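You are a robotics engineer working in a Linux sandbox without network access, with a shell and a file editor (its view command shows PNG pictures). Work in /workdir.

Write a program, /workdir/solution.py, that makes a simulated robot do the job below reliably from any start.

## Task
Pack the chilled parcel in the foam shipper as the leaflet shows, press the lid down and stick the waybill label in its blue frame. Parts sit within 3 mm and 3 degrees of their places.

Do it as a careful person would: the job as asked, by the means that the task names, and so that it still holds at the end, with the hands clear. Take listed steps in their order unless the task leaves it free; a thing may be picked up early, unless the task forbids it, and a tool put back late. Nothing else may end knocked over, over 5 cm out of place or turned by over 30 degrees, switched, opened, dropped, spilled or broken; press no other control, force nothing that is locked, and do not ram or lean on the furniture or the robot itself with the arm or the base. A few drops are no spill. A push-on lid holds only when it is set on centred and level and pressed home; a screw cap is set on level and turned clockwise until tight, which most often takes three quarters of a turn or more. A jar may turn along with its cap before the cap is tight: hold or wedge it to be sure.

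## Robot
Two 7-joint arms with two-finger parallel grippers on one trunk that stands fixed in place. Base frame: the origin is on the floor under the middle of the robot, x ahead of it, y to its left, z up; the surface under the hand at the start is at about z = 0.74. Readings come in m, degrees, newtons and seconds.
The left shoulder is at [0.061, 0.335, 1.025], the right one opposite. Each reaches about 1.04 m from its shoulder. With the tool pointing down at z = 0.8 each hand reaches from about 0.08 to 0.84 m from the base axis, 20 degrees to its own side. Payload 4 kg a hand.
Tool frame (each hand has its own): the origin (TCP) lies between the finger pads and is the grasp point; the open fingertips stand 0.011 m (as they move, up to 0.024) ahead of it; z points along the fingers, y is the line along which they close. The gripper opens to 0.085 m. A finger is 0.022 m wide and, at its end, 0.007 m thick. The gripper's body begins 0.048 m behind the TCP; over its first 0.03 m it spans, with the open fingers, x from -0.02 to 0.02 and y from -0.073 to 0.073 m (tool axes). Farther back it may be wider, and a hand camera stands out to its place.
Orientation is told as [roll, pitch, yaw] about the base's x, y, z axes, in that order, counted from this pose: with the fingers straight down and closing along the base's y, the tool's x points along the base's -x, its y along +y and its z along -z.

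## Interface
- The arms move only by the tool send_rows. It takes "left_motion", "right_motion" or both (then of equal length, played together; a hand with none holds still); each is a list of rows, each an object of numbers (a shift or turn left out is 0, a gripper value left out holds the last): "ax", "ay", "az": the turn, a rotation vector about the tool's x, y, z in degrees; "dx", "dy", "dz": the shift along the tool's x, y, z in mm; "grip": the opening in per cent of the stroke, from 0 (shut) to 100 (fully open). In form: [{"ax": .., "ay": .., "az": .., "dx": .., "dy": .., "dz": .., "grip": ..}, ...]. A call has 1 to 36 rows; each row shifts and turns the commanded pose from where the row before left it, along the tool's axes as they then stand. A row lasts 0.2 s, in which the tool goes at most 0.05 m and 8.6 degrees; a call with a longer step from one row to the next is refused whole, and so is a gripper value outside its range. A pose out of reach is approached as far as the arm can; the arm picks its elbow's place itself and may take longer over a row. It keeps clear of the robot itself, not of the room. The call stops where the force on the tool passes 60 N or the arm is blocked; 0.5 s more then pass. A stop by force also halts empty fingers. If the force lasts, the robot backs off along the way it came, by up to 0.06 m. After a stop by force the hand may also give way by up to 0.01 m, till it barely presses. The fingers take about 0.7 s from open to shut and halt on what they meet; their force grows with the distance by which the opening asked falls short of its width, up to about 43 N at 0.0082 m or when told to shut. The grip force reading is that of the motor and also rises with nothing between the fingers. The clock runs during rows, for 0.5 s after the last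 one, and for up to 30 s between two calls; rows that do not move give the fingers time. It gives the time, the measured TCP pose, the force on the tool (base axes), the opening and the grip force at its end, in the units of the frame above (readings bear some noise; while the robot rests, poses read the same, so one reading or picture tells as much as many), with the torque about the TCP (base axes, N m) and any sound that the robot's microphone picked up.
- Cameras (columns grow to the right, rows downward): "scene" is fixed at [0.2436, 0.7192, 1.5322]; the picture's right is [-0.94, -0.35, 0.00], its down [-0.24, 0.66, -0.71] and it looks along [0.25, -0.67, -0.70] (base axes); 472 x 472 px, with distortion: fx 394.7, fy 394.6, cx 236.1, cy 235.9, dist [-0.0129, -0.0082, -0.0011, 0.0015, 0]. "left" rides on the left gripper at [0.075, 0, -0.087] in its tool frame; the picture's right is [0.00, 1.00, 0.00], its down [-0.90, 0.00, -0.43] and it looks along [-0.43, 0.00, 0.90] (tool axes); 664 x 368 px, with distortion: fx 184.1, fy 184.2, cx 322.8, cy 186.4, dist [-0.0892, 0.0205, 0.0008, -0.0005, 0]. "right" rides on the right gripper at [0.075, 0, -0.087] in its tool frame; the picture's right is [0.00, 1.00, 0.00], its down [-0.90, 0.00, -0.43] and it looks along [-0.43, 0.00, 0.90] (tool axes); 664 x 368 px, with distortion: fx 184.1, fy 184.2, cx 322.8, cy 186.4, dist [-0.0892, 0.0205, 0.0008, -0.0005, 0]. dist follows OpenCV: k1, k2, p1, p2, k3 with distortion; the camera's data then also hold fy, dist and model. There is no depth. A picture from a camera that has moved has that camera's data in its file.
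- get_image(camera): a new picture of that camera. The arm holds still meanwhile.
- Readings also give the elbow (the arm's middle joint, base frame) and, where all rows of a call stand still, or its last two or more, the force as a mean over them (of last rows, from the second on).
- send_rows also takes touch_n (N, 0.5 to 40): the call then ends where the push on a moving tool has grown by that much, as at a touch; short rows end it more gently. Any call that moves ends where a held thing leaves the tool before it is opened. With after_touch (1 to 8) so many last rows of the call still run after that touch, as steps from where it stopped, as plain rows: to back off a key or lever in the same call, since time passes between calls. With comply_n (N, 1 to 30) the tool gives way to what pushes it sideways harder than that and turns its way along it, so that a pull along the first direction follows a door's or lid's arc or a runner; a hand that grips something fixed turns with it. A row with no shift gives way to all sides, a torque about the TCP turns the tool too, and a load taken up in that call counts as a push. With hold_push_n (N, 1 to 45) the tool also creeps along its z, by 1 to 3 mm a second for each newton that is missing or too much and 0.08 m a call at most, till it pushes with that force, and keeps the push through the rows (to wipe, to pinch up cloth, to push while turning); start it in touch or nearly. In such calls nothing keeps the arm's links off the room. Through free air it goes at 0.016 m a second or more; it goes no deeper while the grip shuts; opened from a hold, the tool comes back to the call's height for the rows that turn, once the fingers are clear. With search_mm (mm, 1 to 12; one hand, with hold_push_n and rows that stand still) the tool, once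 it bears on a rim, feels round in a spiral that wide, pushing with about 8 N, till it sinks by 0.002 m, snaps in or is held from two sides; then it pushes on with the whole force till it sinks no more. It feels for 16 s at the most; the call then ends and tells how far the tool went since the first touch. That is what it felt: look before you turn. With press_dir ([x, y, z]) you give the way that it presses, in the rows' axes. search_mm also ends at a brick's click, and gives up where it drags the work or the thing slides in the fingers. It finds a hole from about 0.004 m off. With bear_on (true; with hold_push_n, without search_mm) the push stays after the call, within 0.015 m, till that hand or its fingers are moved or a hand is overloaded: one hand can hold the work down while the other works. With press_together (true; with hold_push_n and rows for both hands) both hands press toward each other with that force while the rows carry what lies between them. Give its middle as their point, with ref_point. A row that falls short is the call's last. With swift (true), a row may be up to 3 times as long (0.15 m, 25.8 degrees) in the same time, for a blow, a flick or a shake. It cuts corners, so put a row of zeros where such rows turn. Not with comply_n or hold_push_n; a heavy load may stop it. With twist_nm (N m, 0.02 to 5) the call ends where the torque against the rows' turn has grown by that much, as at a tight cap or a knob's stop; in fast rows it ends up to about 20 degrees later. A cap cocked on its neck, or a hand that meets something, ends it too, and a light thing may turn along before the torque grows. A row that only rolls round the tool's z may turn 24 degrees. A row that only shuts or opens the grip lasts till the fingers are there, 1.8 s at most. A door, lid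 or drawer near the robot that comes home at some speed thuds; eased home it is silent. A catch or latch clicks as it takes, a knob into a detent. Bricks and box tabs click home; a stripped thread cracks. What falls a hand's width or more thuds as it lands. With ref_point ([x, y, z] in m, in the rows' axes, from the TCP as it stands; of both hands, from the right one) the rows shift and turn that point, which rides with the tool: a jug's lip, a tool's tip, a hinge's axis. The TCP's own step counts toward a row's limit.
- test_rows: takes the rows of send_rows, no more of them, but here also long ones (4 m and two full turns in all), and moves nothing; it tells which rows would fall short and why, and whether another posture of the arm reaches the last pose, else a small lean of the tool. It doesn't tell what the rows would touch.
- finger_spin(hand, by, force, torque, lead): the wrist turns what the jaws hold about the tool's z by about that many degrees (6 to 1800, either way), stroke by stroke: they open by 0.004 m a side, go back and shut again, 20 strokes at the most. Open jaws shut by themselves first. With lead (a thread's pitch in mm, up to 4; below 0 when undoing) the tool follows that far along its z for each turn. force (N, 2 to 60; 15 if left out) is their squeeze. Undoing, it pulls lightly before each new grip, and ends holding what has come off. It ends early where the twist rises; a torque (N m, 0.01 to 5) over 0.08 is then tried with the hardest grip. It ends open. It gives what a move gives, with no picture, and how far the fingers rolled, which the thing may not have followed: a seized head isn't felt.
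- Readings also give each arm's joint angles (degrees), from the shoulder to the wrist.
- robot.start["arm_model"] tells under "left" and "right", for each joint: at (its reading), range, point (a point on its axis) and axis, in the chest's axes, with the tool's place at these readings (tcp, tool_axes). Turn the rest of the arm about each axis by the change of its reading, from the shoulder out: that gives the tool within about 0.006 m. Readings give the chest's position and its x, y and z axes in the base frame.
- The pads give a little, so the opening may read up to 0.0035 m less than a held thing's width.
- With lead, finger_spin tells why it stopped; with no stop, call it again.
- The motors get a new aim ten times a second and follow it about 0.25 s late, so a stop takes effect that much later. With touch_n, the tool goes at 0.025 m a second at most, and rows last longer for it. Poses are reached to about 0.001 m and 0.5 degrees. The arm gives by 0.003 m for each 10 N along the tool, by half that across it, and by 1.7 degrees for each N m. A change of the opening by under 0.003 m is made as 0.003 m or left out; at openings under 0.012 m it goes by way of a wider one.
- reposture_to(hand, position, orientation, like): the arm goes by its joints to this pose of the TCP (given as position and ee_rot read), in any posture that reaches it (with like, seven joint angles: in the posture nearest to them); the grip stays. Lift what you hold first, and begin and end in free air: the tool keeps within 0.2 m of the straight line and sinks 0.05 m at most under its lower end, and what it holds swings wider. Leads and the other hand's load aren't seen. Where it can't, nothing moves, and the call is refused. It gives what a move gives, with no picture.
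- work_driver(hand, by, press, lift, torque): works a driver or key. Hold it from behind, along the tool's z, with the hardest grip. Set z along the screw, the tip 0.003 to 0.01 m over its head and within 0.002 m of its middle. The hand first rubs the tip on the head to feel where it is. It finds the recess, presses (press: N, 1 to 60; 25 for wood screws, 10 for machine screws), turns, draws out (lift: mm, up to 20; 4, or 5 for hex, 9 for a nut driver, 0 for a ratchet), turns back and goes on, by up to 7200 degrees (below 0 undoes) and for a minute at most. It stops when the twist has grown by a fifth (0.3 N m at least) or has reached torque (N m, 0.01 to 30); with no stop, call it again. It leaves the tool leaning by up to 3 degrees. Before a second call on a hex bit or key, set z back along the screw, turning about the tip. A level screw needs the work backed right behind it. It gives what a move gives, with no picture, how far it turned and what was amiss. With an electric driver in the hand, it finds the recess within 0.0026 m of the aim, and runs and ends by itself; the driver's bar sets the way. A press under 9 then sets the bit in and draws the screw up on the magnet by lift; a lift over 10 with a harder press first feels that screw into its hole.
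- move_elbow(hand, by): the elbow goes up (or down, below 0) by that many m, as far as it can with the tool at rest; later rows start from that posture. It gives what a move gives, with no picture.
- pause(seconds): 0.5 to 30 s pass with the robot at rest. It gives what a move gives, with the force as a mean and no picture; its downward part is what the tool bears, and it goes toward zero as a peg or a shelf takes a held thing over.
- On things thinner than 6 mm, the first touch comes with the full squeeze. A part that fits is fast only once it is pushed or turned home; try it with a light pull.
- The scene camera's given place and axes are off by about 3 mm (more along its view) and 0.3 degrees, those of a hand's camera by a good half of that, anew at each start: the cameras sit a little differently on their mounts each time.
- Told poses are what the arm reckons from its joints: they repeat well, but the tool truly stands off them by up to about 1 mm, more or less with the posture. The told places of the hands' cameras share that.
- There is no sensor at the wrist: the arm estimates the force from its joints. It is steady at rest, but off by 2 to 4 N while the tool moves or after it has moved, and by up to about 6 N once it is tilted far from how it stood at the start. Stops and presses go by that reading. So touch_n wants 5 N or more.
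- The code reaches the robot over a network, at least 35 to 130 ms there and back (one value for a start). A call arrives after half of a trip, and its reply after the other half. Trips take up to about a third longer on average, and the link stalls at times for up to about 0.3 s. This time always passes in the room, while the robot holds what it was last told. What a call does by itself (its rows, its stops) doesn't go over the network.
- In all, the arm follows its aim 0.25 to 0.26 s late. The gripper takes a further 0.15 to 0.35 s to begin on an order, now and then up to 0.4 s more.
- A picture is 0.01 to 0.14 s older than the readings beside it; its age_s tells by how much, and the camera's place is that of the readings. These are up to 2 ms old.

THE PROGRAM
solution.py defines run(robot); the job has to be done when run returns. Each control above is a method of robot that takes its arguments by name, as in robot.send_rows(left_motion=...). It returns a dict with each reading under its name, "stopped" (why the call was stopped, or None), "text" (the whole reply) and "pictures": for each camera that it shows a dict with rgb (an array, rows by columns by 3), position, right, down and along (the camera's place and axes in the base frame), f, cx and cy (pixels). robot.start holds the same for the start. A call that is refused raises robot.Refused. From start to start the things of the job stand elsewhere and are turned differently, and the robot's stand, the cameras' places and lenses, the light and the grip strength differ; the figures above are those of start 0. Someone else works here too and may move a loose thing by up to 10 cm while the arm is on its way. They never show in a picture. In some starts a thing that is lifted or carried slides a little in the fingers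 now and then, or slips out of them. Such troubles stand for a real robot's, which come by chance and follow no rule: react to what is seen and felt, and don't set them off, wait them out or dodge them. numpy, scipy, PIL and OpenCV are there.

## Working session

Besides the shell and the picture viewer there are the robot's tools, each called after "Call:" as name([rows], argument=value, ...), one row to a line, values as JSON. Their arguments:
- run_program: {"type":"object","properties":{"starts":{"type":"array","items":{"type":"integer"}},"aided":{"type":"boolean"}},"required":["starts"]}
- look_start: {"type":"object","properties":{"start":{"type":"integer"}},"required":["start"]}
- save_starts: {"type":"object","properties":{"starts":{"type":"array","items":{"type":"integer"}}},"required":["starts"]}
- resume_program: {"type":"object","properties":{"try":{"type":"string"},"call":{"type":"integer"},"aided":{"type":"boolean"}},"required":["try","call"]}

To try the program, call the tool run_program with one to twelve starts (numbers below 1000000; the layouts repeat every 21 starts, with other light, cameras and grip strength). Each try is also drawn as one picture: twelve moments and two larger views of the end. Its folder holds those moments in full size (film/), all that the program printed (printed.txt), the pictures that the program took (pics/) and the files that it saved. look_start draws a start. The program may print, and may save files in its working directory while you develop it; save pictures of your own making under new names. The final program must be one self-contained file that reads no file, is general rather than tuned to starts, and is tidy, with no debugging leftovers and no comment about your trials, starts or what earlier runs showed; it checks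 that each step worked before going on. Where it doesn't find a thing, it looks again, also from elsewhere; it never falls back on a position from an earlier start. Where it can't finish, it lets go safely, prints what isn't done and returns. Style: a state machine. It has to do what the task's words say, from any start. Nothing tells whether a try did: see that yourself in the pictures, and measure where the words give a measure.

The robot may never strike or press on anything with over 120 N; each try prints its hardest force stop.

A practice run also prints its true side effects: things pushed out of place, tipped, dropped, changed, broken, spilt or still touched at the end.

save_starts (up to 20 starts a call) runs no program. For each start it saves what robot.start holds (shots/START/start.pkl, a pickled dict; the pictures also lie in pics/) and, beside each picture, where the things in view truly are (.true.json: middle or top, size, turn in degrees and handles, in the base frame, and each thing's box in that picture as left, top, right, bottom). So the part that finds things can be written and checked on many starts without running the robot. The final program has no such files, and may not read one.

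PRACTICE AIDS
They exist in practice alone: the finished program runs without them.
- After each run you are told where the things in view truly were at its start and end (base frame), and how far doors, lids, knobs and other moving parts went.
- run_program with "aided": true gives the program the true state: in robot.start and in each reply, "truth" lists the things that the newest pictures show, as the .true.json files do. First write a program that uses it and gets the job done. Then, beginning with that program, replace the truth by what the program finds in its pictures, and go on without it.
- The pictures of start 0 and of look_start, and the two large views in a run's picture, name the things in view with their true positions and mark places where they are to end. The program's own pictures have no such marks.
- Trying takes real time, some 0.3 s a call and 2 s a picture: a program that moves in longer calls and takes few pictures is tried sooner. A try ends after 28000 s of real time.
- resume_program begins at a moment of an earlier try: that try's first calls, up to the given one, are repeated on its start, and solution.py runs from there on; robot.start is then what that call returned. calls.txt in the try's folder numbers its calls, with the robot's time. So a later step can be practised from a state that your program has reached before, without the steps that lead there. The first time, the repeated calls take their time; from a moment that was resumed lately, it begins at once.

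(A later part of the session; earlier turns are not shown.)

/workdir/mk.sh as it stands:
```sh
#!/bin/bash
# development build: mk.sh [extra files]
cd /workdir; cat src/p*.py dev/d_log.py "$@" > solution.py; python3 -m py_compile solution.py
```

```bash
cd /workdir && cat src/p60_plan.py src/p65_label.py src/p68_find.py
```

```text
# ---------------------------------------------------------------- grasps and places

class Place:
    """Where a part belongs, in the shipper's axes; it passes the rim shifted by `bias`.
    A place that isn't `packed` is a spot on the table, in the base's axes."""

    def __init__(self, kind, x, y, yaw=0.0, z=FLOOR, bias=(0, 0, 0), packed=True):
        self.kind, self.pose, self.bias, self.packed = kind, Pose.flat(x, y, z, yaw), np.array(bias, float), packed


PACKING = ([Place(LONG_DIVIDER, 0, 0)]
           + [Place(SHORT_DIVIDER, 0.030 * a, 0, 90) for a in SIDES]
           + [Place(HONEY, 0, 0.0302 * b) for b in SIDES]
           + [Place(CHILLI, 0.0602 * a, 0.0302 * b) for a in SIDES for b in SIDES]
           + [Place(BRICK, 0.1075 * a, 0.030 * b, 90, bias=(-0.002 * a, -0.0005 * b, 0)) for a in SIDES for b in SIDES]
           + [Place(LID, 0, 0, z=LEDGE)])
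LID_PLACE = PACKING[-1]
LABEL_PLACE = Place(LABEL, 0, 0, z=LEDGE + LID_TOP)


class Grasp:
    """A way to hold a thing. The pads meet it at `x` along it and reach from the height `low` up to its top;
    `side` and `pitch` turn the hand in the thing's axes; a divider may be tipped by `lean` in its rack."""

    def __init__(self, kind, width, opening, release, low, side, pitch, x=0.0, lean=0.0, cost=0.0):
        self.width, self.opening, self.release = width, opening, release
        self.depth = kind.height - low
        axes, swing = hand_axes(side, pitch), np.radians(pitch)
        back = self.depth / 2 * np.cos(swing)
        contact = np.array([x, 0, low + back * np.cos(swing) + 0.011 * abs(np.sin(swing))])
        self.tool = Pose(contact - (tip_ahead(width) - back) * axes[:, 2], axes)
        self.tipped = Pose(R=turn((1, 0, 0), lean))
        self.cost = cost + abs(pitch) / 12 + (pitch / 30) ** 2 + (pitch < 0) + abs(lean) / 3


def divider_grasps(kind, offsets):
    return [Grasp(kind, 0.003, 0.020, 0.014, low, side, pitch, x, lean, cost) for low, cost in ((0.014, 0), (0.022, 4))
            for side in (0, 180) for x in offsets for pitch in (0, 12, 24, 33, 42, -12, -24)
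            for lean in (0, 3, -3, 6, -6, 9, -9)]


def bottle_grasps(kind):
    return [Grasp(kind, 0.035, 0.055, 0.047, 0.059, side, pitch) for side in range(0, 360, 30)
            for pitch in (0, 12, 24, 36, -15, -30)]


PITCHES = (0, 10, 20, 30, 40, -10, -20, -30)
GRASPS = {
    LONG_DIVIDER: divider_grasps(LONG_DIVIDER, (0.0,)),
    SHORT_DIVIDER: divider_grasps(SHORT_DIVIDER, (-0.030, -0.021, 0.021, 0.030)),
    CHILLI: bottle_grasps(CHILLI),
    HONEY: bottle_grasps(HONEY),
    BRICK: [Grasp(BRICK, 0.019, 0.036, 0.026, 0.0495, side, pitch) for side in (0, 180) for pitch in PITCHES],
    LID: [Grasp(LID, 0.041, FULL_OPENING, FULL_OPENING, LID_TOP + 0.001, side, pitch, x) for side in (0, 180)
          for x in (-HANDLE_AT, HANDLE_AT) for pitch in PITCHES],
}
# Grasps that only serve to set a thing down nearer by.
SPARE_GRASPS = {BRICK: [Grasp(BRICK, 0.055, 0.075, 0.07, 0.04, side, pitch) for side in (90, 270) for pitch in PITCHES]}


class Plan:
    """One part's move: the arm and grasp that take it, and its place, turned by `spin`."""

    def __init__(self, arm, thing, grasp, place, spin, cost):
        self.arm, self.thing, self.grasp, self.place, self.spin, self.cost = arm, thing, grasp, place, spin, cost
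        self.in_hand, self.release, self.tries = grasp.tool.inv(), grasp.release, 0

    def pick(self):
        return self.thing.pose @ self.grasp.tipped @ self.grasp.tool

    def note_hold(self, tool):
        """Notes where the thing sits in fingers that have shut on it at this pose: they square it to the pads."""
        self.in_hand.p[[0, 2]] = tool.local(self.thing.pose.p)[[0, 2]]

    def note_slide(self, view, shape):
        """Notes how the thing sits in the fingers if this view shows that it has slid."""
        tool = self.arm.pose
        held, (x, y, _) = tool @ self.in_hand, tool.R.T
        free = freedoms(("shift", x, 0.002), ("shift", y, 0.001), ("shift", UP, 0.008), ("turn", y, 6))
        free[-1, :3] = np.cross(free[-1, 3:], held.p - tool.p)
        for ways in (free[:-1], free):
            fit = max((Fit(shape, held.raised(-sunk), [view], ways, reaches=(6, 4, 2, 2))
                       for sunk in (0, 0.008, 0.016, 0.024, -0.008)), key=lambda fit: round(fit.share, 1))
            if fit.good(0.7):
                if fit.pose.angle_to(held) > 3:
                    self.in_hand = tool.inv() @ fit.pose
                elif abs(fit.pose.p[2] - held.p[2]) > 0.0025:
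                    self.in_hand = tool.inv() @ held.at_height(fit.pose.p[2])
                return

    def turn_back(self):
        """Makes the spot from which the thing was taken its place."""
        x, y, z = self.thing.pose.p
        self.place, self.spin = Place(self.thing.kind, x, y, self.thing.pose.yaw, z, packed=False), 0

    def held_kind(self):
        return SQUEEZED_LID if self.thing.kind is LID and self.arm.width < 0.06 else self.thing.kind

    def is_held(self):
        if self.thing.kind is LID:
            return 0.03 < self.arm.width < 0.075
        return max(-0.005, -0.5 * self.grasp.width) < self.arm.width - self.grasp.width < 0.003

    def outline(self):
        """Points round the held thing, in tool axes."""
        return self.in_hand.at(self.held_kind().corners)

    def target(self, room):
        frame = room.one(SHIPPER).pose if self.place.packed else Pose()
        return frame @ self.place.pose @ Pose.flat(0, 0, 0, self.spin)

    def put(self, room):
        return self.target(room) @ self.in_hand.inv()


def effort(room, arm, tool, opening, thing):
    """How awkward it is for the hand to come down to a pose: infinite if it is out of reach or blocked."""
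    cost = arm.kinematics.posture(tool, 0.727)[1] + (min(0, arm.kinematics.outward * tool.p[1] + 0.08) / 0.08) ** 2
    if np.isfinite(cost):
        cost += arm.kinematics.posture(tool.raised(0.04), 0.733)[1]
    if np.isfinite(cost):
        gaps = room.gaps(tool.at(hand_points(opening)), thing, heed=0.015)
        cost += np.inf if gaps.min() < 0.001 else 4 * ((1 - np.minimum(gaps, 0.015) / 0.015) ** 2).sum()
    return cost


def best_plan(room, arms, thing, grasps, target, place):
    """The easiest way to take a thing to the target pose, or None."""
    best, known = None, {}
    for arm in arms:
        for grasp in sorted(grasps, key=lambda grasp: grasp.cost):
            least = best.cost if best else np.inf
            cost = grasp.cost + 1.5 * arms.index(arm)
            if cost < least:
                cost += effort(room, arm, thing.pose @ grasp.tipped @ grasp.tool, grasp.opening, thing)
            for spin in range(0, 360, thing.kind.period or 30) if cost < least else ():
                tool = target @ Pose.flat(0, 0, 0, spin) @ grasp.tool
                key = (arm.hand, *np.round(tool.p, 4), *np.round(tool.R[:, 0], 3))
                if key not in known:
                    known[key] = effort(room, arm, tool, grasp.release, thing)
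                if cost + known[key] < least:
                    least = cost + known[key]
                    best = Plan(arm, thing, grasp, place, spin, least)
    return best


def staging_plan(room, arms, thing, target):
    """A way to set a thing down on a free spot from which it can be packed, or None."""
    kind = thing.kind
    spots = [Pose.flat(x, y, TABLE, yaw) for x in np.arange(0.34, 0.7, 0.04) for y in np.arange(-0.44, 0.45, 0.04)
             for yaw in (0, 45, 90, 135)[:4 if kind.period else 1]]
    spots.sort(key=lambda spot: np.linalg.norm(spot.p - thing.pose.p))
    free = (spot for spot in spots if np.sort(room.gaps(spot.at(kind.corners) + 0.02 * UP, thing))[1:2].min(initial=1) > 0.035)
    for spot in itertools.islice(free, 40):
        place = Place(kind, *spot.p[:2], spot.yaw, TABLE, packed=False)
        plan = best_plan(room, arms, thing, GRASPS[kind] + SPARE_GRASPS.get(kind, []), spot, place)
        if plan and best_plan(room, arms, Thing(kind, spot), GRASPS[kind], target, place):
            return plan
    return None


def easiest_press(room, arms, spots):
    """The arm, and its poses, that press best on these spots of the lid."""
    best, least = (None, None), np.inf
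    for arm, side in itertools.product(arms, range(0, 360, 30)):
        pads = [Pose(spot + tip_ahead(0) * UP, hand_axes(room.one(LID).pose.yaw + side)) for spot in spots]
        cost = np.mean([effort(room, arm, pad.raised(0.02), 0.0, None) for pad in pads])
        cost += arms.index(arm) + arm.aim.angle_to(pads[0]) / 90 + (side % 90 > 0)
        if cost < least:
            best, least = (arm, pads), cost
    return best


# ---------------------------------------------------------------- handling the label

LABEL_BITE = 0.018                      # how far the fingers reach over the label's short edge
LABEL_OPENING = 0.028
PANEL = 2 * LABEL_HALF[0] / 3           # the label bends much like three stiff panels on springy hinges
FAR_EDGE, FAR_PANEL = Pose((LABEL_HALF[0], 0, 0)), (LABEL_HALF[0] - PANEL / 2, 0, 0)
# The far panel's rise in degrees while it is steered, while it is checked, and once the glue has taken.
STEEP, SHALLOW, LAID = 28, 12, -20
# How a hand may stand to watch the label: its distance, height and pitch.
STANCES = ((0.10, 0.06, 35), (0.14, 0.06, 43), (0.19, 0.06, 53), (0.15, 0.10, 35), (0.12, 0.08, 20), (0.16, 0.07, 25))


def label_hold(x, height, slope, flip, swing):
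    """A hand that holds a sheet by its faces, in the axes of the label or its frame: the fingertips are at x and
    `height`, and the pads slope down along x. `flip` tells the camera's side; `swing` turns the pads in their plane."""
    axes = hand_axes(90 * flip, 0, flip * (90 - slope)) @ turn((0, 1, 0), swing)
    return Pose(np.array([x, 0, height]) - tip_ahead(0) * axes[:, 2], axes)


class LabelPlan:
    """The label's move: the arm, its pinch on the feeder, and the end of the frame from which it is laid."""

    def __init__(self, arm, thing, flip, swing, pinch_slope, end, slope):
        self.arm, self.thing, self.flip, self.swing, self.slope = arm, thing, flip, swing, slope
        self.pinch = label_hold(LABEL_BITE - LABEL_HALF[0], 0, pinch_slope, flip, swing)
        self.end, self.hanging = Pose.flat(0, 0, LID_TOP, end), 44 + slope / 2
        self.shift, self.release, self.tries = Pose(), 0.012, 0

    def pick(self):
        return self.thing.pose @ self.pinch

    def outline(self):
        """Where the label's far end may hang, in tool axes."""
        down = -label_hold(0, 0, self.slope, self.flip, self.swing).R[2]
        return (tip_ahead(0) + 3 * PANEL - LABEL_BITE) * np.array([UP, down])

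    def frame(self, room):
        return room.one(LID).pose @ self.end

    def laying(self, room, rise):
        """The hand's pose while the label rests on its far edge and the far panel rises by this angle.
        Below 0 that panel lies flat, and the middle one comes down."""
        lengths = np.array([PANEL - LABEL_BITE, PANEL, PANEL])
        slopes = np.radians([self.slope, (self.slope + 2 * rise) / 3 + 5, max(rise, 0)])
        x, height = LABEL_HALF[0] - lengths @ np.cos(slopes), lengths @ np.sin(slopes)
        return self.frame(room) @ self.shift @ label_hold(x, height, self.slope, self.flip, self.swing)

    def arc(self, room, first, last):
        return [self.laying(room, rise) for rise in np.linspace(first, last, int(abs(first - last) / 4) + 2)]


def label_plan(room, arms):
    """The easiest way to take the label to its frame, or None."""
    label, best, least = room.one(LABEL), None, np.inf
    for arm, flip, swing in itertools.product(arms, SIDES, (0, 12, -12, 24, -24, 36, -36)):
        pinches, lays = [], []
        for slope in (15, 25, 35, 45):
            tool = LabelPlan(arm, label, flip, swing, slope, 0, 44).pick()
            cost = sum(effort(room, arm, tool.moved(-back * label.pose.R[:, 0]), LABEL_OPENING, label) for back in (0, 0.03))
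            pinches.append((cost / 2 + (slope / 15) ** 2, slope))
        for end, slope in itertools.product((0, 180), range(44, 81, 6)):
            plan = LabelPlan(arm, label, flip, swing, 15, end, slope)
            cost = sum(effort(room, arm, plan.laying(room, rise), plan.release, label) for rise in (plan.hanging, LAID))
            lays.append((cost / 2 + slope / 4, end, slope))
        cost = min(pinches)[0] + min(lays)[0] + abs(swing) / 2
        if cost < least:
            best, least = LabelPlan(arm, label, flip, swing, min(pinches)[1], *min(lays)[1:]), cost
    return best


def lookouts(room, arm, frame, others):
    """Poses from which the arm's camera sees the label's far panel, clear of the other arm's bodies, the best first."""
    options = []
    for side, (distance, height, pitch) in itertools.product(range(75, 286, 15), STANCES):
        pose = frame @ Pose(FAR_PANEL - distance * heading(side) + height * UP, hand_axes(side, pitch))
        cost = effort(room, arm, pose, FULL_OPENING, None) + 50 * (distance + height) + abs(side - 180) / 30
        if np.isfinite(cost):
            options.append((cost + arm.crowding(pose, others), pose))
    return [pose for cost, pose in sorted(options, key=lambda option: option[0]) if np.isfinite(cost)]


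def sight_frame(view, last):
    """The pose of the blue frame, from its far end in this view; None if it isn't about where it was."""
    edges = [line.only(line.points[:, 0] > 0.03) for line in frame_lines(0.0, pitch=0.003)]
    fit = Fit(lambda eye: edges, last, [view], reaches=(7, 4, 2, 2))
    return fit.pose if fit.good() and apart(fit.pose, last) < 0.008 else None


def ink(view, pose, half):
    """The print on a flat patch, one value a millimetre: how much darker it is than its paper."""
    xs, ys = (np.arange(-round(1000 * h), round(1000 * h) + 1) / 1000 for h in half)
    uv = view.project(pose.at(np.stack(np.meshgrid(xs, ys, [0.0], indexing="ij"), -1)[:, :, 0]))
    light = cv2.GaussianBlur(view.sample(np.ascontiguousarray(view.rgb[..., 2]), uv), (0, 0), 1.0) + 1
    paper = cv2.morphologyEx(light, cv2.MORPH_CLOSE, np.ones((17, 17)))
    return (1 - light / paper) * cv2.erode(view.sample(view.clear, uv), np.ones((5, 5)))


class Print:
    """The print on the label's far panel, as a view shows it on the label at a known pose."""

    HALF = np.array([PANEL / 2, LABEL_HALF[1]]) - 0.002

    def __init__(self, view, pose):
        self.ink = ink(view, pose @ Pose(FAR_PANEL), self.HALF)

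    def match(self, view, last, rise=0.0):
        """The pose that the label will take in the axes of the frame, which was last seen at `last`, if its far
        panel is let down from about this rise. None if the view doesn't show both."""
        frame = sight_frame(view, last)
        if not frame:
            return None

        def scores(x, y, yaw, rise, reach=0.0):
            panel = Pose.flat(x / 1000, y / 1000, 0, yaw) @ FAR_EDGE @ Pose(R=turn((0, 1, 0), rise)) @ Pose((-PANEL / 2, 0, 0))
            return cv2.matchTemplate(ink(view, frame @ panel, self.HALF + (0, reach)), self.ink, cv2.TM_CCOEFF_NORMED)[0]

        grid = list(itertools.product(range(-27, 28, 3), range(-15, 16, 5)))
        rough = np.array([scores(x, 0, yaw, rise, 0.03) for x, yaw in grid])
        node, y = np.unravel_index(rough.argmax(), rough.shape)
        start = np.array([grid[node][0], y - 30, grid[node][1], rise])
        simplex = start + np.vstack([np.zeros(4), np.diag([1.5, 1, 2, 5])])
        best = optimize.minimize(lambda x: -scores(*x)[0], start, method="Nelder-Mead",
                                 options={"initial_simplex": simplex, "xatol": 0.05})
        return Pose.flat(*best.x[:2] / 1000, 0, best.x[2]) if best.fun < -0.7 else None


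# ---------------------------------------------------------------- finding things

STOCK = {LID: 1, LABEL: 1, CHILLI: 4, HONEY: 2, BRICK: 4}
DIVIDERS = (LONG_DIVIDER, SHORT_DIVIDER)
BENCH = (0.22, 0.96, -0.68, 0.60)
CROWDED = 0.35                          # the share of its edges that a part still shows among its like


def around(pose, radius):
    return pose.p[0] - radius, pose.p[0] + radius, pose.p[1] - radius, pose.p[1] + radius


def racked(rack, views):
    """Fits of the dividers that stand in a rack at this pose."""
    fits = [(kind, Fit(kind.shape, rack @ Pose((0, slot, RACK_TOP)), views, reaches=(4, 2, 2)))
            for kind, slot in zip((LONG_DIVIDER, SHORT_DIVIDER, SHORT_DIVIDER), RACK_SLOTS)]
    return [(kind, fit) for kind, fit in fits if fit.good(0.3)]


def find_rack(views):
    """The pose of the divider rack, or None."""
    poses = [Fit(RACK.shape, pose, views, reaches=(8, 4, 2, 2)).pose for pose, score in RACK.spot(views, BENCH, 4) if score > 0.55]
    poses = [pose if pose.R[0, 1] < 0 else pose @ Pose.flat(0, 0, 0, 180) for pose in poses]
    return max(poses, key=lambda pose: sum(fit.share for _, fit in racked(pose, views)), default=None)


def spot_shipper(views):
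    """The rough pose of the open shipper, which the lid resembles, or None."""
    lids = [fit.pose for fit in LID.find(views, BENCH) if fit.good(0.5)]
    spots = [pose for pose, score in SHIPPER.spot(views, BENCH, 3)
             if score > 0.35 and not any(apart(pose, lid) < 0.08 for lid in lids)]
    return spots[0] if spots else None


def sight_shipper(room, views, guesses=()):
    """Notes where these views show the shipper, or its lid once that is on: about where it was, or near
    one of the guesses. Tells whether they show it."""
    shipper, lid = room.one(SHIPPER), room.at(LID_PLACE)
    top, fits = lid or shipper, []
    for guess in [top.pose] + [top.likeliest(guess) for guess in guesses]:
        contents = [(guess @ top.pose.inv() @ thing.pose).at(thing.kind.corners) for thing in room.things if thing.place and not lid]
        fits.append(Fit(top.kind.shape, guess, [view.without(contents) for view in views], reaches=(7, 4, 2, 2)))
    fit = max(fits, key=lambda fit: fit.share * fit.good())
    if fit.good(0.72):
        room.move(shipper, fit.pose @ top.pose.inv() @ shipper.pose)
    return fit.good(0.72)


def find_lid(views, last):
    """The pose of the lid, which may lie tilted on other things, near its last pose; or None."""
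    guesses = [last] + [pose for base in (0, 0.03, LEDGE, 0.075) for pose, _ in LID.spot(views, around(last, 0.16), 1, TABLE + base)]
    fits = [Fit(LID.shape, pose @ Pose(R=turn((1, 0, 0), lean)), views, 2 * ANYHOW, reaches=(14, 10, 7, 4, 2, 2))
            for pose in guesses for lean in (0, 12, -12)]
    fit = max(fits, key=lambda fit: fit.share * fit.good())
    return fit.pose if fit.good(0.6) else None


def locate(room, thing, views, radius=0.14):
    """Notes where these views show a loose thing and its like nearby. Tells whether they show the thing."""
    kind = thing.kind
    if kind in DIVIDERS or room.in_shipper(thing.pose):
        fit = Fit(kind.top_shape, thing.pose, views, reaches=(6, 3, 2))
        if fit.good(CROWDED):
            room.move(thing, fit.pose)
        if fit.good(CROWDED) or kind in DIVIDERS:
            return fit.good(CROWDED)
    loose = room.loose(kind)
    fits = [fit for fit in kind.find(views, around(thing.pose, radius), len(loose) + 1, [thing.pose])
            if fit.good() and not room.in_shipper(fit.pose)]
    for other, fit in sorted(itertools.product(loose, fits), key=lambda pair: apart(pair[0].pose, pair[1].pose)):
        if other in loose and fit in fits and apart(other.pose, fit.pose) < (1.5 * radius if other is thing else 0.02):
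            room.move(other, fit.pose)
            loose.remove(other)
            fits.remove(fit)
    return thing not in loose


def stands_packed(thing, view):
    """Tells whether this view shows a packed part in its place."""
    fit = Fit(thing.kind.top_shape, thing.pose, [view], reaches=(6, 3, 2))
    return fit.good(CROWDED) and apart(fit.pose, thing.pose) < 0.004
```

```bash
cd /workdir && ./mk.sh && ls runs | tail -3 && cat lg.sh && cat dev/ev2.py
```

```text
041_start39
041_start40
042_start33
#!/bin/bash
# lg.sh run [from [to]] : compact log
f=$(ls -d /workdir/runs/$1*|head -1)/log.txt
sed 's/ q \[[^]]*\]//; s/ \[0.273, 0.156, 0.0[0-9]*\]//; s/; the commanded pose.*//' $f | cut -c1-${W:-170} | sed -n "${2:-1},${3:-\$}p"
from off import *
import re
NM={'long divider':LONG_DIVIDER,'short divider':SHORT_DIVIDER,'chilli sauce bottle':CHILLI,'honey bottle':HONEY,'ice brick':BRICK}
for d in sum([sorted(glob.glob('/workdir/runs/%s*'%r),key=lambda d:int(d.split('start')[1])) for r in sys.argv[1:]],[]):
    if not os.path.exists(d+'/pics.pkl'): print(d,'no pics'); continue
    P=load_pics(d); log=open(d+'/log.txt').read(); dev={}; lab=lid=None
    for n,l in P.items():
        T=l[4] or []; N={t['name']:t for t in T}; sh=N.get('foam shipper')
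        if l[0]=='pulltest': break
        if 'waybill label' in N and 'foam lid' in N:
            a,b=N['waybill label'],N['foam lid']; lab=(np.round(tpose(b).local(a['centre'])[:2]*1000,1).tolist(),wrap(a['yaw']+90-b['yaw'],180))
        if not sh: continue
        if 'foam lid' in N: lid=(np.round((tpose(sh).local(N['foam lid']['centre'])-[0,0,0.091])*1000,1).tolist(),N['foam lid']['tilt'])
        if 'S' not in dev: dev['S']=sh['yaw']
        F=tpose(sh)
        if abs(wrap(F.yaw-dev['S']))>90: F=F@Pose.flat(0,0,0,180)
        for t in T:
            k=NM.get(t['name'])
            if not k: continue
            q=F.local(t['centre'])
            for i,p in enumerate(PACKING):
                e=q-p.pose.at([0,0,k.height/2])
                if p.kind is k and np.hypot(*e[:2])<0.02 and abs(e[2])<0.02:
                    dev[i]=(np.linalg.norm(e)*1000,np.round(e*1000,1).tolist(),abs(wrap(tpose(t).yaw-F.yaw-p.pose.yaw,180)) if k.period else 0,t['tilt'],t['name'])
    dev.pop('S',None); w=max(dev.values(),default=None)
    pull=re.findall(r'truth foam shipper .*? tilt (\S+) (\[.*?\])',log.split('== pulltest')[1]) if '== pulltest' in log else None
    print(os.path.basename(d),'t',re.findall(r'== end t(\S+)',log),'parts',len(dev),'worst %.1f %s %s'%(w[0],w[1],w[4][:5]) if w else '','ang',max((max(v[2],v[3]) for v in dev.values()),default=0),'lid',lid,'label',lab,'pull',pull and pull[-1],'repos',log.count(' repos '))
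    for m in re.findall(r'!! setback (.*)',log): print('      !',m[:100])
    if 'Traceback' in log: print(log[log.index('Traceback'):][-400:])
```

Call:
run_program(starts=[33,22], aided=true)

```text
start 33: the program ran to its end; ended at 769 s after 527 calls; force stops 0; side effects: none; picture: runs/043_start33/film.png
truly, at the start (base frame, m): foam shipper middle [0.504, 0.023, 0.771], turned -13.0 degrees; long divider middle [0.763, 0.03, 0.767], turned -90.0 degrees; short divider middle [0.725, 0.03, 0.767], turned -90.0 degrees; short divider middle [0.687, 0.03, 0.767], turned -90.0 degrees; chilli sauce bottle middle [0.487, -0.173, 0.779], turned 53.0 degrees; honey bottle middle [0.639, -0.15, 0.779], turned -58.0 degrees; chilli sauce bottle middle [0.615, -0.244, 0.779], turned -16.0 degrees; chilli sauce bottle middle [0.56, -0.375, 0.779], turned -68.0 degrees; honey bottle middle [0.361, -0.192, 0.779], turned -28.0 degrees; chilli sauce bottle middle [0.53, -0.288, 0.779], turned 61.0 degrees; ice brick middle [0.444, 0.28, 0.774], turned -101.0 degrees; ice brick middle [0.617, 0.421, 0.774], turned 168.0 degrees; ice brick middle [0.318, 0.375, 0.774], turned 149.0 degrees; ice brick middle [0.472, 0.212, 0.774], turned 53.0 degrees; foam lid middle [0.791, 0.478, 0.777], turned 81.0 degrees; waybill label middle [0.785, -0.251, 0.815], turned -105.0 degrees
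truly, at the end (base frame, m): foam shipper middle [0.504, 0.023, 0.771], turned -13.0 degrees; foam lid middle [0.504, 0.023, 0.831], turned -13.0 degrees; waybill label middle [0.707, -0.075, 0.752], turned 62.0 degrees; platen roller middle [0.495, -0.52, 0.755], turned -90.0 degrees; print head middle [0.555, -0.5, 0.765], turned -90.0 degrees; roll cover middle [0.66, -0.495, 0.785], turned -90.0 degrees; post cap middle [0.355, 0.639, 0.747], turned -90.0 degrees; code plate middle [0.475, 0.67, 0.763], turned -90.0 degrees; shelf divider middle [0.59, 0.642, 0.768], turned -90.0 degrees; post cap middle [0.355, 0.695, 0.747], turned -90.0 degrees; shelf divider middle [0.59, 0.682, 0.768], turned -90.0 degrees; shelf divider middle [0.59, 0.722, 0.768], turned -90.0 degrees; post cap middle [0.355, 0.751, 0.747], turned -90.0 degrees; code plate middle [0.475, 0.774, 0.763], turned -90.0 degrees; printer body middle [0.605, -0.723, 0.775], turned -90.0 degrees; shelf divider middle [0.59, 0.762, 0.768], turned -90.0 degrees
Not done: a waybill label isn't in its place; the waybill label isn't pressed down

start 22: the program ran to its end; ended at 339 s after 255 calls; force stops 0; side effects: none; picture: runs/043_start22/film.png
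truly, at the start (base frame, m): foam shipper middle [0.441, -0.019, 0.771], turned 179.0 degrees; long divider middle [0.763, 0.03, 0.767], turned -90.0 degrees; short divider middle [0.725, 0.03, 0.767], turned -90.0 degrees; short divider middle [0.687, 0.03, 0.767], turned -90.0 degrees; chilli sauce bottle middle [0.439, -0.174, 0.779], turned -140.0 degrees; honey bottle middle [0.658, -0.117, 0.779], turned -2.0 degrees; chilli sauce bottle middle [0.584, -0.163, 0.779], turned -13.0 degrees; chilli sauce bottle middle [0.767, -0.371, 0.779], turned -164.0 degrees; honey bottle middle [0.44, -0.34, 0.779], turned -113.0 degrees; chilli sauce bottle middle [0.528, -0.249, 0.779], turned -150.0 degrees; ice brick middle [0.665, 0.395, 0.774], turned -122.0 degrees; ice brick middle [0.877, 0.392, 0.774], turned -53.0 degrees; ice brick middle [0.593, 0.279, 0.774], turned -31.0 degrees; ice brick middle [0.49, 0.157, 0.774], turned -156.0 degrees; foam lid middle [0.399, 0.346, 0.777], turned 25.0 degrees; waybill label middle [0.716, -0.232, 0.815], turned -94.0 degrees
truly, at the end (base frame, m): foam shipper middle [0.441, -0.018, 0.771], turned 179.0 degrees; long divider middle [0.441, -0.017, 0.777], turned -1.0 degrees; short divider middle [0.471, -0.018, 0.777], turned -94.0 degrees; short divider middle [0.41, -0.017, 0.777], turned -90.0 degrees; chilli sauce bottle middle [0.439, -0.174, 0.779], turned -140.0 degrees; honey bottle middle [0.5, -0.039, 0.815], turned 33.0 degrees; chilli sauce bottle middle [0.584, -0.163, 0.779], turned -13.0 degrees; chilli sauce bottle middle [0.767, -0.371, 0.779], turned -164.0 degrees; honey bottle middle [0.44, -0.048, 0.794], turned -27.0 degrees; chilli sauce bottle middle [0.528, -0.249, 0.779], turned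 -150.0 degrees; ice brick middle [0.665, 0.395, 0.774], turned -122.0 degrees; ice brick middle [0.877, 0.392, 0.774], turned -53.0 degrees; ice brick middle [0.593, 0.279, 0.774], turned -31.0 degrees; ice brick middle [0.49, 0.157, 0.774], turned -156.0 degrees; foam lid middle [0.399, 0.346, 0.777], turned 25.0 degrees; waybill label middle [0.716, -0.232, 0.815], turned -94.0 degrees
Not done: a honey bottle isn't in its place; a chilli sauce bottle isn't in its place; a chilli sauce bottle isn't in its place; a chilli sauce bottle
```

```bash
cd /workdir && grep -n '^==\|^!!' runs/043_start22/log.txt | cut -c1-150 | head -120
```

```text
1:== survey #0 t0.0 
40:== take_stock #40 t48.2 
41:== choose #40 t48.2 
42:== approach #40 t48.2 long divider left pitch 12 lean 6 depth 30 cost 9
46:== take #43 t56.0 
53:== carry #49 t64.2 
57:== insert #52 t68.4 
61:== let_go #55 t77.2 
66:== inspect #58 t82.2 
70:== choose #59 t82.2 
71:== approach #59 t82.2 short divider left pitch 0 lean 0 depth 30 cost 2
75:== take #62 t86.3 
80:== carry #66 t92.8 
84:== insert #69 t95.7 
87:== let_go #71 t103.5 
92:== inspect #74 t108.5 
96:== choose #75 t108.5 
97:== approach #75 t108.5 short divider left pitch 12 lean 0 depth 30 cost 4
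101:== take #78 t111.6 
108:== carry #84 t119.7 
112:== insert #87 t122.8 
115:== let_go #89 t130.5 
120:== inspect #92 t135.5 
124:== choose #93 t135.5 
125:== approach #93 t135.5 honey bottle right pitch 0 lean 0 depth 19 cost 2
129:== take #98 t142.4 
134:== carry #102 t148.5 
136:!! setback the right arm was stopped on its way
137:== recover #104 t151.4 
140:== retry #106 t153.4 
141:== let_go #106 t153.4 
146:== inspect #109 t158.2 
165:!! setback the honey bottle isn't in its place
166:== recover #122 t169.4 
169:== seek #124 t171.5 
179:== choose #130 t179.3 
180:== approach #130 t179.3 honey bottle right pitch 0 lean 0 depth 19 cost 0
183:== take #133 t183.3 
188:== carry #137 t189.6 
197:== insert #140 t193.7 
200:!! setback the honey bottle doesn't go in
201:== recover #142 t198.0 
204:== retry #144 t200.8 
205:== carry #144 t200.8 
213:== insert #147 t202.0 
217:!! setback the honey bottle doesn't go in
218:== recover #150 t207.9 
221:== retry #152 t210.7 
222:== carry #152 t210.7 
230:== insert #155 t211.8 
235:== let_go #159 t221.6 
240:== inspect #162 t225.8 
244:== choose #163 t225.8 
245:== survey #163 t225.8 
261:== take_stock #186 t251.3 
262:== choose #186 t251.3 
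263:== survey #186 t251.3 
278:== take_stock #208 t278.3 
279:== choose #208 t278.3 
280:== survey #208 t278.3 
295:== take_stock #230 t306.4 
296:== choose #230 t306.4 
297:== survey #230 t306.4 
313:== take_stock #253 t334.1 
314:== choose #253 t334.1 
315:== finish #253 t334.1 
317:== end t339.2
```

```bash
cd /workdir && grep -n '^==\|^!!' runs/043_start33/log.txt | cut -c1-150 | tail -70
```

```text
598:== choose #405 t605.4 
599:== sight_label #405 t605.4 
602:!! setback the right hand didn't get where it was sent
603:== recover #408 t610.6 
606:== inspect_lid #410 t612.7 
611:== choose #414 t617.2 
612:== sight_label #414 t617.2 
615:!! setback the right hand didn't get where it was sent
616:== recover #417 t622.4 
619:== inspect_lid #419 t624.5 
624:== choose #423 t629.1 
625:== sight_label #423 t629.1 
628:!! setback the right hand didn't get where it was sent
629:== recover #426 t634.4 
632:== inspect_lid #428 t636.5 
637:== choose #432 t641.0 
638:== sight_label #432 t641.0 
641:!! setback the right hand didn't get where it was sent
642:== recover #435 t646.2 
645:== inspect_lid #437 t648.3 
650:== choose #441 t652.8 
651:== sight_label #441 t652.8 
654:!! setback the right hand didn't get where it was sent
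655:== recover #444 t658.1 
658:== inspect_lid #446 t660.2 
663:== choose #450 t664.7 
664:== sight_label #450 t664.7 
667:!! setback the right hand didn't get where it was sent
668:== recover #453 t669.9 
671:== inspect_lid #455 t672.0 
676:== choose #459 t676.5 
677:== sight_label #459 t676.5 
680:!! setback the right hand didn't get where it was sent
681:== recover #462 t681.8 
684:== inspect_lid #464 t683.9 
689:== choose #468 t688.4 
690:== sight_label #468 t688.4 
693:!! setback the right hand didn't get where it was sent
694:== recover #471 t693.6 
697:== inspect_lid #473 t695.7 
701:== choose #476 t699.4 
702:== sight_label #476 t699.4 
705:!! setback the right hand didn't get where it was sent
706:== recover #479 t704.7 
709:== inspect_lid #481 t706.8 
714:== choose #485 t711.1 
715:== sight_label #485 t711.1 
718:!! setback the right hand didn't get where it was sent
719:== recover #488 t716.3 
722:== inspect_lid #490 t718.3 
727:== choose #494 t722.9 
728:== sight_label #494 t722.9 
731:!! setback the right hand didn't get where it was sent
732:== recover #497 t728.1 
735:== inspect_lid #499 t730.2 
740:== choose #503 t734.7 
741:== sight_label #503 t734.7 
744:!! setback the right hand didn't get where it was sent
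745:== recover #506 t740.0 
748:== inspect_lid #508 t742.1 
753:== choose #512 t746.7 
754:== sight_label #512 t746.7 
757:!! setback the right hand didn't get where it was sent
758:== recover #515 t751.9 
761:== inspect_lid #517 t754.0 
766:== choose #521 t758.5 
767:== sight_label #521 t758.5 
770:!! setback the right hand didn't get where it was sent
771:== finish #524 t764.0 
774:== end t769.2
```

```bash
cd /workdir && sed -n 125,262p runs/043_start22/log.txt | cut -c1-330
```

```text
== approach #93 t135.5 honey bottle right pitch 0 lean 0 depth 19 cost 2
  #95 t139.2 send_ l n14 [0.4201, 0.4504, 1.0204] F [1.4, 1.7, 3.1] w 0.0853 0.0 q [-16, 12, 3, 98, -1, 70, 20] 
  #97 t142.4 send_ r n12 [0.6585, -0.1172, 0.8603] F [0.2, -2.4, 1.4] w 0.0552 0.0 q [8, 57, -29, 55, 25, 73, 1] 
  #98 pic right | true-believed base [-0.3, 0.1, 0.0] yaw 0.0 tilt 0 | shipper [0.6, 0.2] -0.1
== take #98 t142.4 
  #99 t143.6 send_ r n2 [0.6578, -0.1175, 0.8476] F [0.5, -2.7, -1.6] w 0.0552 0.1 q [8, 58, -29, 56, 25, 72, 1] 
  #100 t145.4 send_ r n6 [0.6577, -0.1174, 0.8233] F [1.6, -1.5, 1.4] w 0.0552 0.0 q [8, 59, -28, 58, 26, 69, 1] 
  #101 t147.1 send_ r n1 [0.6578, -0.1174, 0.8237] F [1.7, -1.0, 1.4] w 0.0357 32.5 q [8, 59, -28, 58, 26, 69, 1] 
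  #102 t148.5 send_ r n4 [0.6577, -0.1174, 0.8442] F [0.3, -3.0, -1.4] w 0.0357 32.7 q [8, 58, -29, 56, 25, 71, 2] 
== carry #102 t148.5 
  #104 t151.4 send_ r n12 [0.4402, -0.0497, 0.9399] F [0.0, -1.5, 1.0] w 0.0245 0.8 q [7, 36, -48, 90, 28, 67, 28] stopped in row 12 (right hand): the held thing left the tool; the commanded pose is now the measured one
!! setback the right arm was stopped on its way
== recover #104 t151.4 
  #105 t152.4 send_ r n2 [0.4401, -0.0498, 0.9399] F [0.0, -0.8, 0.0] w 0.0 26.3 q [7, 36, -48, 90, 28, 67, 28] 
  #106 t153.4 send_ l n2 [0.4203, 0.4499, 1.0201] F [1.8, 2.6, 2.3] w 0.0853 0.1 q [-16, 12, 3, 98, -1, 70, 20] 
== retry #106 t153.4 
== let_go #106 t153.4 
     LETGO [0.3, -0.6, 101.2]
  #107 t154.8 send_ r n1 [0.4402, -0.0498, 0.9399] F [0.1, -0.9, -0.1] w 0.0471 0.1 q [7, 36, -48, 90, 28, 67, 28] 
  #108 t156.8 send_ r n7 [0.4407, -0.0497, 0.8951] F [0.1, -2.6, 0.9] w 0.0471 0.0 q [9, 39, -45, 94, 31, 60, 26] 
  #109 t158.2 send_ r n1 [0.4407, -0.0496, 0.8951] F [0.1, -2.5, 0.9] w 0.0853 0.2 q [9, 39, -45, 94, 31, 60, 26] 
== inspect #109 t158.2 
  #110 pic right | true-believed box [51.9, 11.2, 21.0] yaw 0.0 tilt 49 | shipper [0.6, 1.2] -0.1
     fit[sight_shipper] share 0.99 n205 shift [0.2, 1.0, 0.0] turn 0.1
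     fit[stands_packed] share 0.10 n61 shift [-3.9, -2.8, 0.0] turn 0.1
  #112 t160.1 send_ r n5 [0.4289, -0.1371, 0.9997] F [-0.3, -2.8, -1.6] w 0.0853 0.0 q [-35, 26, -68, 104, 10, 54, 51] 
  #113 pic right | true-believed box [51.7, 10.1, 21.0] yaw 0.0 tilt 49 | shipper [0.4, 0.2] -0.3
  #115 t163.9 send_ r n13 [0.3213, -0.0064, 1.0001] F [1.6, -3.7, 2.3] w 0.0853 0.1 q [46, 14, -23, 105, 29, 60, -88] 
  #116 pic right | true-believed box [51.7, 10.1, 21.0] yaw 0.0 tilt 49 | shipper [0.4, 0.2] -0.3
     fit[sight_shipper] share 0.99 n455 shift [-0.2, 0.3, 0.0] turn 0.0
     fit[sight_shipper] share 0.99 n456 shift [1.0, 1.5, 0.0] turn 0.7
     fit[sight_shipper] share 0.63 n456 shift [1.3, 1.1, 0.0] turn 0.8
     fit[sight_shipper] share 0.64 n475 shift [3.9, 1.9, 0.0] turn 0.7
     fit[sight_shipper] share 0.48 n405 shift [-1.2, -1.8, 0.0] turn 1.3
  #118 t166.0 send_ r n4 [0.4106, -0.0451, 0.9051] F [-0.7, -2.2, 1.6] w 0.0853 0.1 q [24, 30, -23, 97, 13, 56, -56] 
  #119 pic right | true-believed box [51.9, 9.8, 21.0] yaw 0.0 tilt 49 | shipper [0.6, -0.1] -0.3
     fit[stands_packed] share 0.11 n57 shift [-2.6, -6.9, 0.0] turn 0.6
  #121 t169.4 send_ r n13 [0.4436, -0.0186, 0.9047] F [1.2, -3.0, 0.7] w 0.0853 0.0 q [40, 33, 1, 89, -1, 58, -134] 
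  #122 pic right | true-believed box [51.9, 9.8, 21.0] yaw 0.0 tilt 49 | shipper [0.6, -0.1] -0.3
     fit[stands_packed] share 0.16 n57 shift [-2.5, 2.7, 0.0] turn 0.2
!! setback the honey bottle isn't in its place
== recover #122 t169.4 
  #123 t170.5 send_ r n2 [0.4437, -0.0185, 0.9052] F [1.0, -3.0, 0.7] w 0.0853 0.1 q [40, 32, 1, 89, -1, 58, -134] 
  #124 t171.5 send_ l n2 [0.4202, 0.4498, 1.0199] F [1.7, 1.1, 1.4] w 0.0853 0.0 q [-16, 12, 3, 98, -1, 70, 20] 
== seek #124 t171.5 
  #126 t175.3 send_ r n15 [0.3219, -0.0317, 1.0002] F [0.1, -2.8, 0.8] w 0.0853 0.1 q [51, 11, -15, 108, 26, 58, -87] 
     truth honey bottle [0.492, -0.039, 0.815] yaw 36.0 tilt 49 [0.762, 0.869] [0.052, 0.052, 0.078]
     truth honey bottle [0.44, -0.34, 0.779] yaw -113.0 tilt 0 [0.74, 0.818] [0.052, 0.052, 0.078]
  #127 pic right | true-believed base [52.1, 10.4, 21.0] yaw 0.0 tilt 49 | shipper [0.6, -0.1] -0.3
  #129 t179.3 send_ r n13 [0.4229, -0.1685, 1.0004] F [-1.1, -0.2, -0.3] w 0.0853 0.0 q [-29, 15, -47, 107, -9, 54, 70] 
     truth honey bottle [0.492, -0.039, 0.815] yaw 36.0 tilt 49 [0.762, 0.869] [0.052, 0.052, 0.078]
     truth honey bottle [0.44, -0.34, 0.779] yaw -113.0 tilt 0 [0.74, 0.818] [0.052, 0.052, 0.078]
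  #130 pic right | true-believed base [52.1, 10.4, 21.0] yaw 0.0 tilt 49 | shipper [0.6, -0.1] -0.3
     fit[locate] share 0.19 n112 shift [-8.7, 5.3, 0.0] turn 0.7
== choose #130 t179.3 
== approach #130 t179.3 honey bottle right pitch 0 lean 0 depth 19 cost 0
  #132 t183.3 send_ r n15 [0.4404, -0.34, 0.8595] F [0.7, -2.2, 2.6] w 0.0552 0.0 q [-11, 26, -12, 114, 8, 42, -6] 
  #133 pic right | true-believed base [-0.3, 0.5, 0.0] yaw 0.0 tilt 0 | shipper [0.6, -0.1] -0.3
== take #133 t183.3 
  #134 t184.4 send_ r n2 [0.4405, -0.3406, 0.8463] F [1.0, -1.3, 4.0] w 0.0552 0.1 q [-11, 27, -12, 115, 9, 39, -6] 
  #135 t186.2 send_ r n6 [0.4401, -0.3402, 0.8222] F [0.6, -2.9, 0.9] w 0.0552 0.0 q [-10, 30, -11, 116, 10, 35, -8] 
  #136 t188.2 send_ r n1 [0.4403, -0.3403, 0.8225] F [0.6, -3.3, 0.8] w 0.0357 31.7 q [-10, 30, -11, 116, 10, 35, -7] 
  #137 t189.6 send_ r n4 [0.4402, -0.3402, 0.8425] F [1.2, -2.4, -0.7] w 0.0357 32.4 q [-10, 27, -12, 115, 9, 38, -7] 
== carry #137 t189.6 
  #139 t193.7 send_ r n17 [0.4401, -0.0475, 0.9378] F [-0.3, -1.4, 0.6] w 0.0353 31.4 q [13, 33, -38, 90, 22, 65, 34] 
  #140 pic right | true-believed tool [-0.3, -0.0, 6.3] yaw 0.0 tilt 0 | shipper [0.6, -0.1] -0.3
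     fit[note_slide] share 0.88 n43 shift [-0.4, -0.0, 7.2] turn 0.0
     fit[note_slide] share 0.88 n43 shift [-0.4, -0.1, 7.3] turn 0.0
     fit[note_slide] share 0.88 n43 shift [-0.4, -0.1, 7.3] turn 0.0
     fit[note_slide] share 0.88 n43 shift [-0.5, -0.1, 7.4] turn 0.0
     fit[note_slide] share 0.88 n43 shift [-0.3, -0.0, 7.1] turn 0.0
     fit[sight_shipper] share 0.99 n189 shift [0.5, 0.3, 0.0] turn 0.0
== insert #140 t193.7 
  #141 t196.3 send_ r n9 [0.4409, -0.048, 0.8973] F [-0.3, -1.6, -0.7] w 0.0353 31.0 q [14, 36, -36, 93, 24, 59, 32] 
  #142 t198.0 send_ r n23 [0.4418, -0.0475, 0.8872] F [-0.1, -2.3, -0.2] w 0.0353 30.2 q [14, 37, -35, 94, 24, 57, 32] stopped in row 6 (right hand): the force on the tool changed by as much as was asked; the commanded pose now lies on the row's line, as far along as the tool got
!! setback the honey bottle doesn't go in
== recover #142 t198.0 
  #143 t199.8 send_ r n6 [0.4407, -0.0474, 0.9446] F [0.2, -1.8, 0.4] w 0.0353 31.0 q [13, 33, -37, 89, 21, 66, 35] 
  #144 t200.8 send_ l n2 [0.4203, 0.4498, 1.0199] F [0.3, 0.6, 2.0] w 0.0853 0.0 q [-16, 12, 3, 98, -1, 70, 20] 
== retry #144 t200.8 
== carry #144 t200.8 
  #146 t202.0 send_ r n2 [0.4396, -0.0479, 0.9449] F [1.8, -2.2, -1.1] w 0.0353 30.7 q [13, 32, -37, 89, 21, 66, 34] 
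  #147 pic right | true-believed tool [0.1, -0.5, -0.8] yaw 0.0 tilt 0 | shipper [0.2, -0.3] -0.3
     fit[note_slide] share 0.91 n43 shift [-0.4, 0.2, 0.1] turn 0.0
     fit[note_slide] share 0.91 n43 shift [-0.5, 0.2, 0.2] turn 0.0
     fit[note_slide] share 0.88 n43 shift [-0.5, 0.2, 0.3] turn 0.0
     fit[note_slide] share 0.91 n43 shift [-0.4, 0.2, 0.0] turn 0.0
     fit[sight_shipper] share 0.98 n188 shift [0.1, -0.0, 0.0] turn 0.1
== insert #147 t202.0 
  #148 t205.0 send_ r n11 [0.4395, -0.0478, 0.8973] F [0.2, -2.8, 2.8] w 0.0353 30.4 q [14, 36, -36, 93, 23, 59, 32] 
  #149 t206.0 send_ r n2 [0.4406, -0.0478, 0.8982] F [0.2, -1.8, 0.9] w 0.0353 31.2 q [14, 36, -36, 93, 23, 59, 33] 
  #150 t207.9 send_ r n23 [0.4413, -0.0474, 0.8866] F [-1.7, -2.2, 2.6] w 0.0353 30.3 q [15, 36, -35, 94, 24, 57, 32] stopped in row 6 (right hand): the force on the tool changed by as much as was asked; the commanded pose now lies on the row's line, as far along as the tool got
!! setback the honey bottle doesn't go in
== recover #150 t207.9 
  #151 t209.7 send_ r n6 [0.4408, -0.0477, 0.945] F [0.2, -1.5, -2.2] w 0.0353 30.0 q [14, 32, -37, 89, 21, 66, 35] 
  #152 t210.7 send_ l n2 [0.4203, 0.4498, 1.0199] F [0.2, 0.6, 1.7] w 0.0853 0.2 q [-16, 12, 3, 98, -1, 70, 20] 
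== retry #152 t210.7 
== carry #152 t210.7 
  #154 t211.8 send_ r n2 [0.4401, -0.048, 0.9443] F [0.2, -3.4, -0.6] w 0.0353 30.1 q [14, 33, -37, 88, 21, 66, 35] 
  #155 pic right | true-believed tool [-0.5, 0.3, -1.4] yaw 0.0 tilt 1 | shipper [0.1, -0.3] -0.2
     fit[note_slide] share 0.91 n43 shift [-0.5, 0.0, 0.1] turn 0.0
     fit[note_slide] share 0.91 n43 shift [-0.5, 0.0, 0.1] turn 0.0
     fit[note_slide] share 0.91 n43 shift [-0.5, 0.0, 0.2] turn 0.0
     fit[note_slide] share 0.91 n43 shift [-0.4, 0.0, 0.0] turn 0.0
     fit[sight_shipper] share 0.98 n188 shift [-0.2, -0.3, 0.0] turn 0.0
== insert #155 t211.8 
  #156 t214.8 send_ r n11 [0.4405, -0.0476, 0.8978] F [1.0, -2.7, -0.5] w 0.0353 30.8 q [14, 36, -35, 92, 23, 60, 33] 
  #157 t215.8 send_ r n2 [0.4417, -0.0487, 0.8979] F [-0.3, -2.3, 0.8] w 0.0353 30.9 q [14, 36, -35, 92, 23, 60, 33] 
  #158 t216.8 send_ r n2 [0.4415, -0.0475, 0.8972] F [0.4, -3.8, 0.1] w 0.0353 30.5 q [15, 36, -35, 92, 23, 60, 33] 
  #159 t221.6 send_ r n23 [0.4414, -0.0473, 0.8436] F [0.9, -1.0, 1.9] w 0.0353 30.5 q [16, 40, -32, 96, 26, 52, 30] stopped in row 21 (right hand): the force on the tool changed by as much as was asked; the commanded pose now lies on the row's line, as far along as the tool got
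== let_go #159 t221.6 
     LETGO [1.1, 0.6, -1.1]
  #160 t222.8 send_ r n1 [0.4415, -0.0482, 0.8432] F [0.5, -2.1, 1.5] w 0.0471 0.0 q [16, 40, -32, 96, 26, 52, 30] 
  #161 t224.4 send_ r n5 [0.441, -0.0473, 0.8951] F [-0.3, -3.4, -1.1] w 0.0471 0.0 q [15, 36, -34, 92, 23, 59, 33] 
  #162 t225.8 send_ r n1 [0.4411, -0.0472, 0.8951] F [-0.3, -3.6, -1.1] w 0.0853 0.1 q [15, 36, -34, 92, 23, 59, 33] 
== inspect #162 t225.8 
  #163 pic right | true-believed box [-0.3, 0.2, -0.0] yaw 0.0 tilt 0 | shipper [0.3, -0.0] -0.2
     fit[sight_shipper] share 0.98 n207 shift [0.2, -0.1, 0.0] turn 0.1
     fit[stands_packed] share 0.95 n61 shift [-0.2, -0.1, 0.0] turn 1.5
== choose #163 t225.8 
== survey #163 t225.8 
  #165 t229.3 send_ r n13 [0.4217, -0.4513, 1.0188] F [-0.1, -0.6, 0.2] w 0.0853 0.0 q [-27, 12, -10, 98, 2, 70, 17] 
  #166 t230.3 send_ r n2 [0.4194, -0.4496, 1.0198] F [1.1, -1.9, -0.6] w 0.0853 0.2 q [-26, 12, -10, 98, 2, 70, 16] 
  #168 t233.6 send_ l n13 [0.4704, 0.4898, 1.0297] F [-0.6, 0.7, 0.0] w 0.0853 0.1 q [-29, 20, -10, 86, 4, 75, 108] 
  #169 pic left | label-lid [38.8, -658.1, 38.0] yaw -29.0 tilt 0 z [0.815, 0.816] lid tilt 0 | lid true-believed [0.4, 0.0, 0.0]
  #171 t236.0 send_ l n7 [0.4697, 0.2492, 1.0296] F [0.8, 1.6, 1.5] w 0.0853 0.1 q [-2, 17, -18, 90, 6, 74, 74] 
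  #172 pic left | label-lid [38.8, -658.1, 38.0] yaw -29.0 tilt 0 z [0.815, 0.816] lid tilt 0 | lid true-believed [0.4, 0.0, 0.0]
  #174 t239.4 send_ l n13 [0.4892, 0.1098, 1.0301] F [0.5, 1.7, 0.9] w 0.0853 0.0 q [25, 25, -3, 78, 1, 78, -28] 
  #175 pic left | label-lid [38.8, -658.1, 38.0] yaw -29.0 tilt 0 z [0.815, 0.816] lid tilt 0 | lid true-believed [0.4, 0.0, 0.0]
  #177 t242.2 send_ l n9 [0.4202, 0.4501, 1.0199] F [1.8, 0.2, 2.6] w 0.0853 0.0 q [-12, 12, 9, 99, -2, 70, 21] 
  #179 t245.6 send_ r n13 [0.4693, -0.4899, 1.03] F [-0.5, -3.2, 0.9] w 0.0853 0.1 q [-39, 21, -26, 86, 9, 75, 103] 
  #180 pic right | label-lid [38.8, -658.1, 38.0] yaw -29.0 tilt 0 z [0.815, 0.816] lid tilt 0 | lid true-believed [0.4, 0.0, 0.0]
  #182 t247.8 send_ r n7 [0.4698, -0.2494, 1.0284] F [0.7, -2.7, 1.3] w 0.0853 0.0 q [-12, 19, -31, 90, 10, 74, 69] 
  #183 pic right | label-lid [38.8, -658.1, 38.0] yaw -29.0 tilt 0 z [0.815, 0.816] lid tilt 0 | lid true-believed [0.4, 0.0, 0.0]
  #185 t251.3 send_ r n13 [0.4908, -0.1102, 1.0288] F [-0.9, -3.1, 2.2] w 0.0853 0.0 q [19, 26, -13, 77, 6, 78, -32] 
  #186 pic right | label-lid [38.8, -658.1, 38.0] yaw -29.0 tilt 0 z [0.815, 0.816] lid tilt 0 | lid true-believed [0.4, 0.0, 0.0]
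== take_stock #186 t251.3 
== choose #186 t251.3 
```

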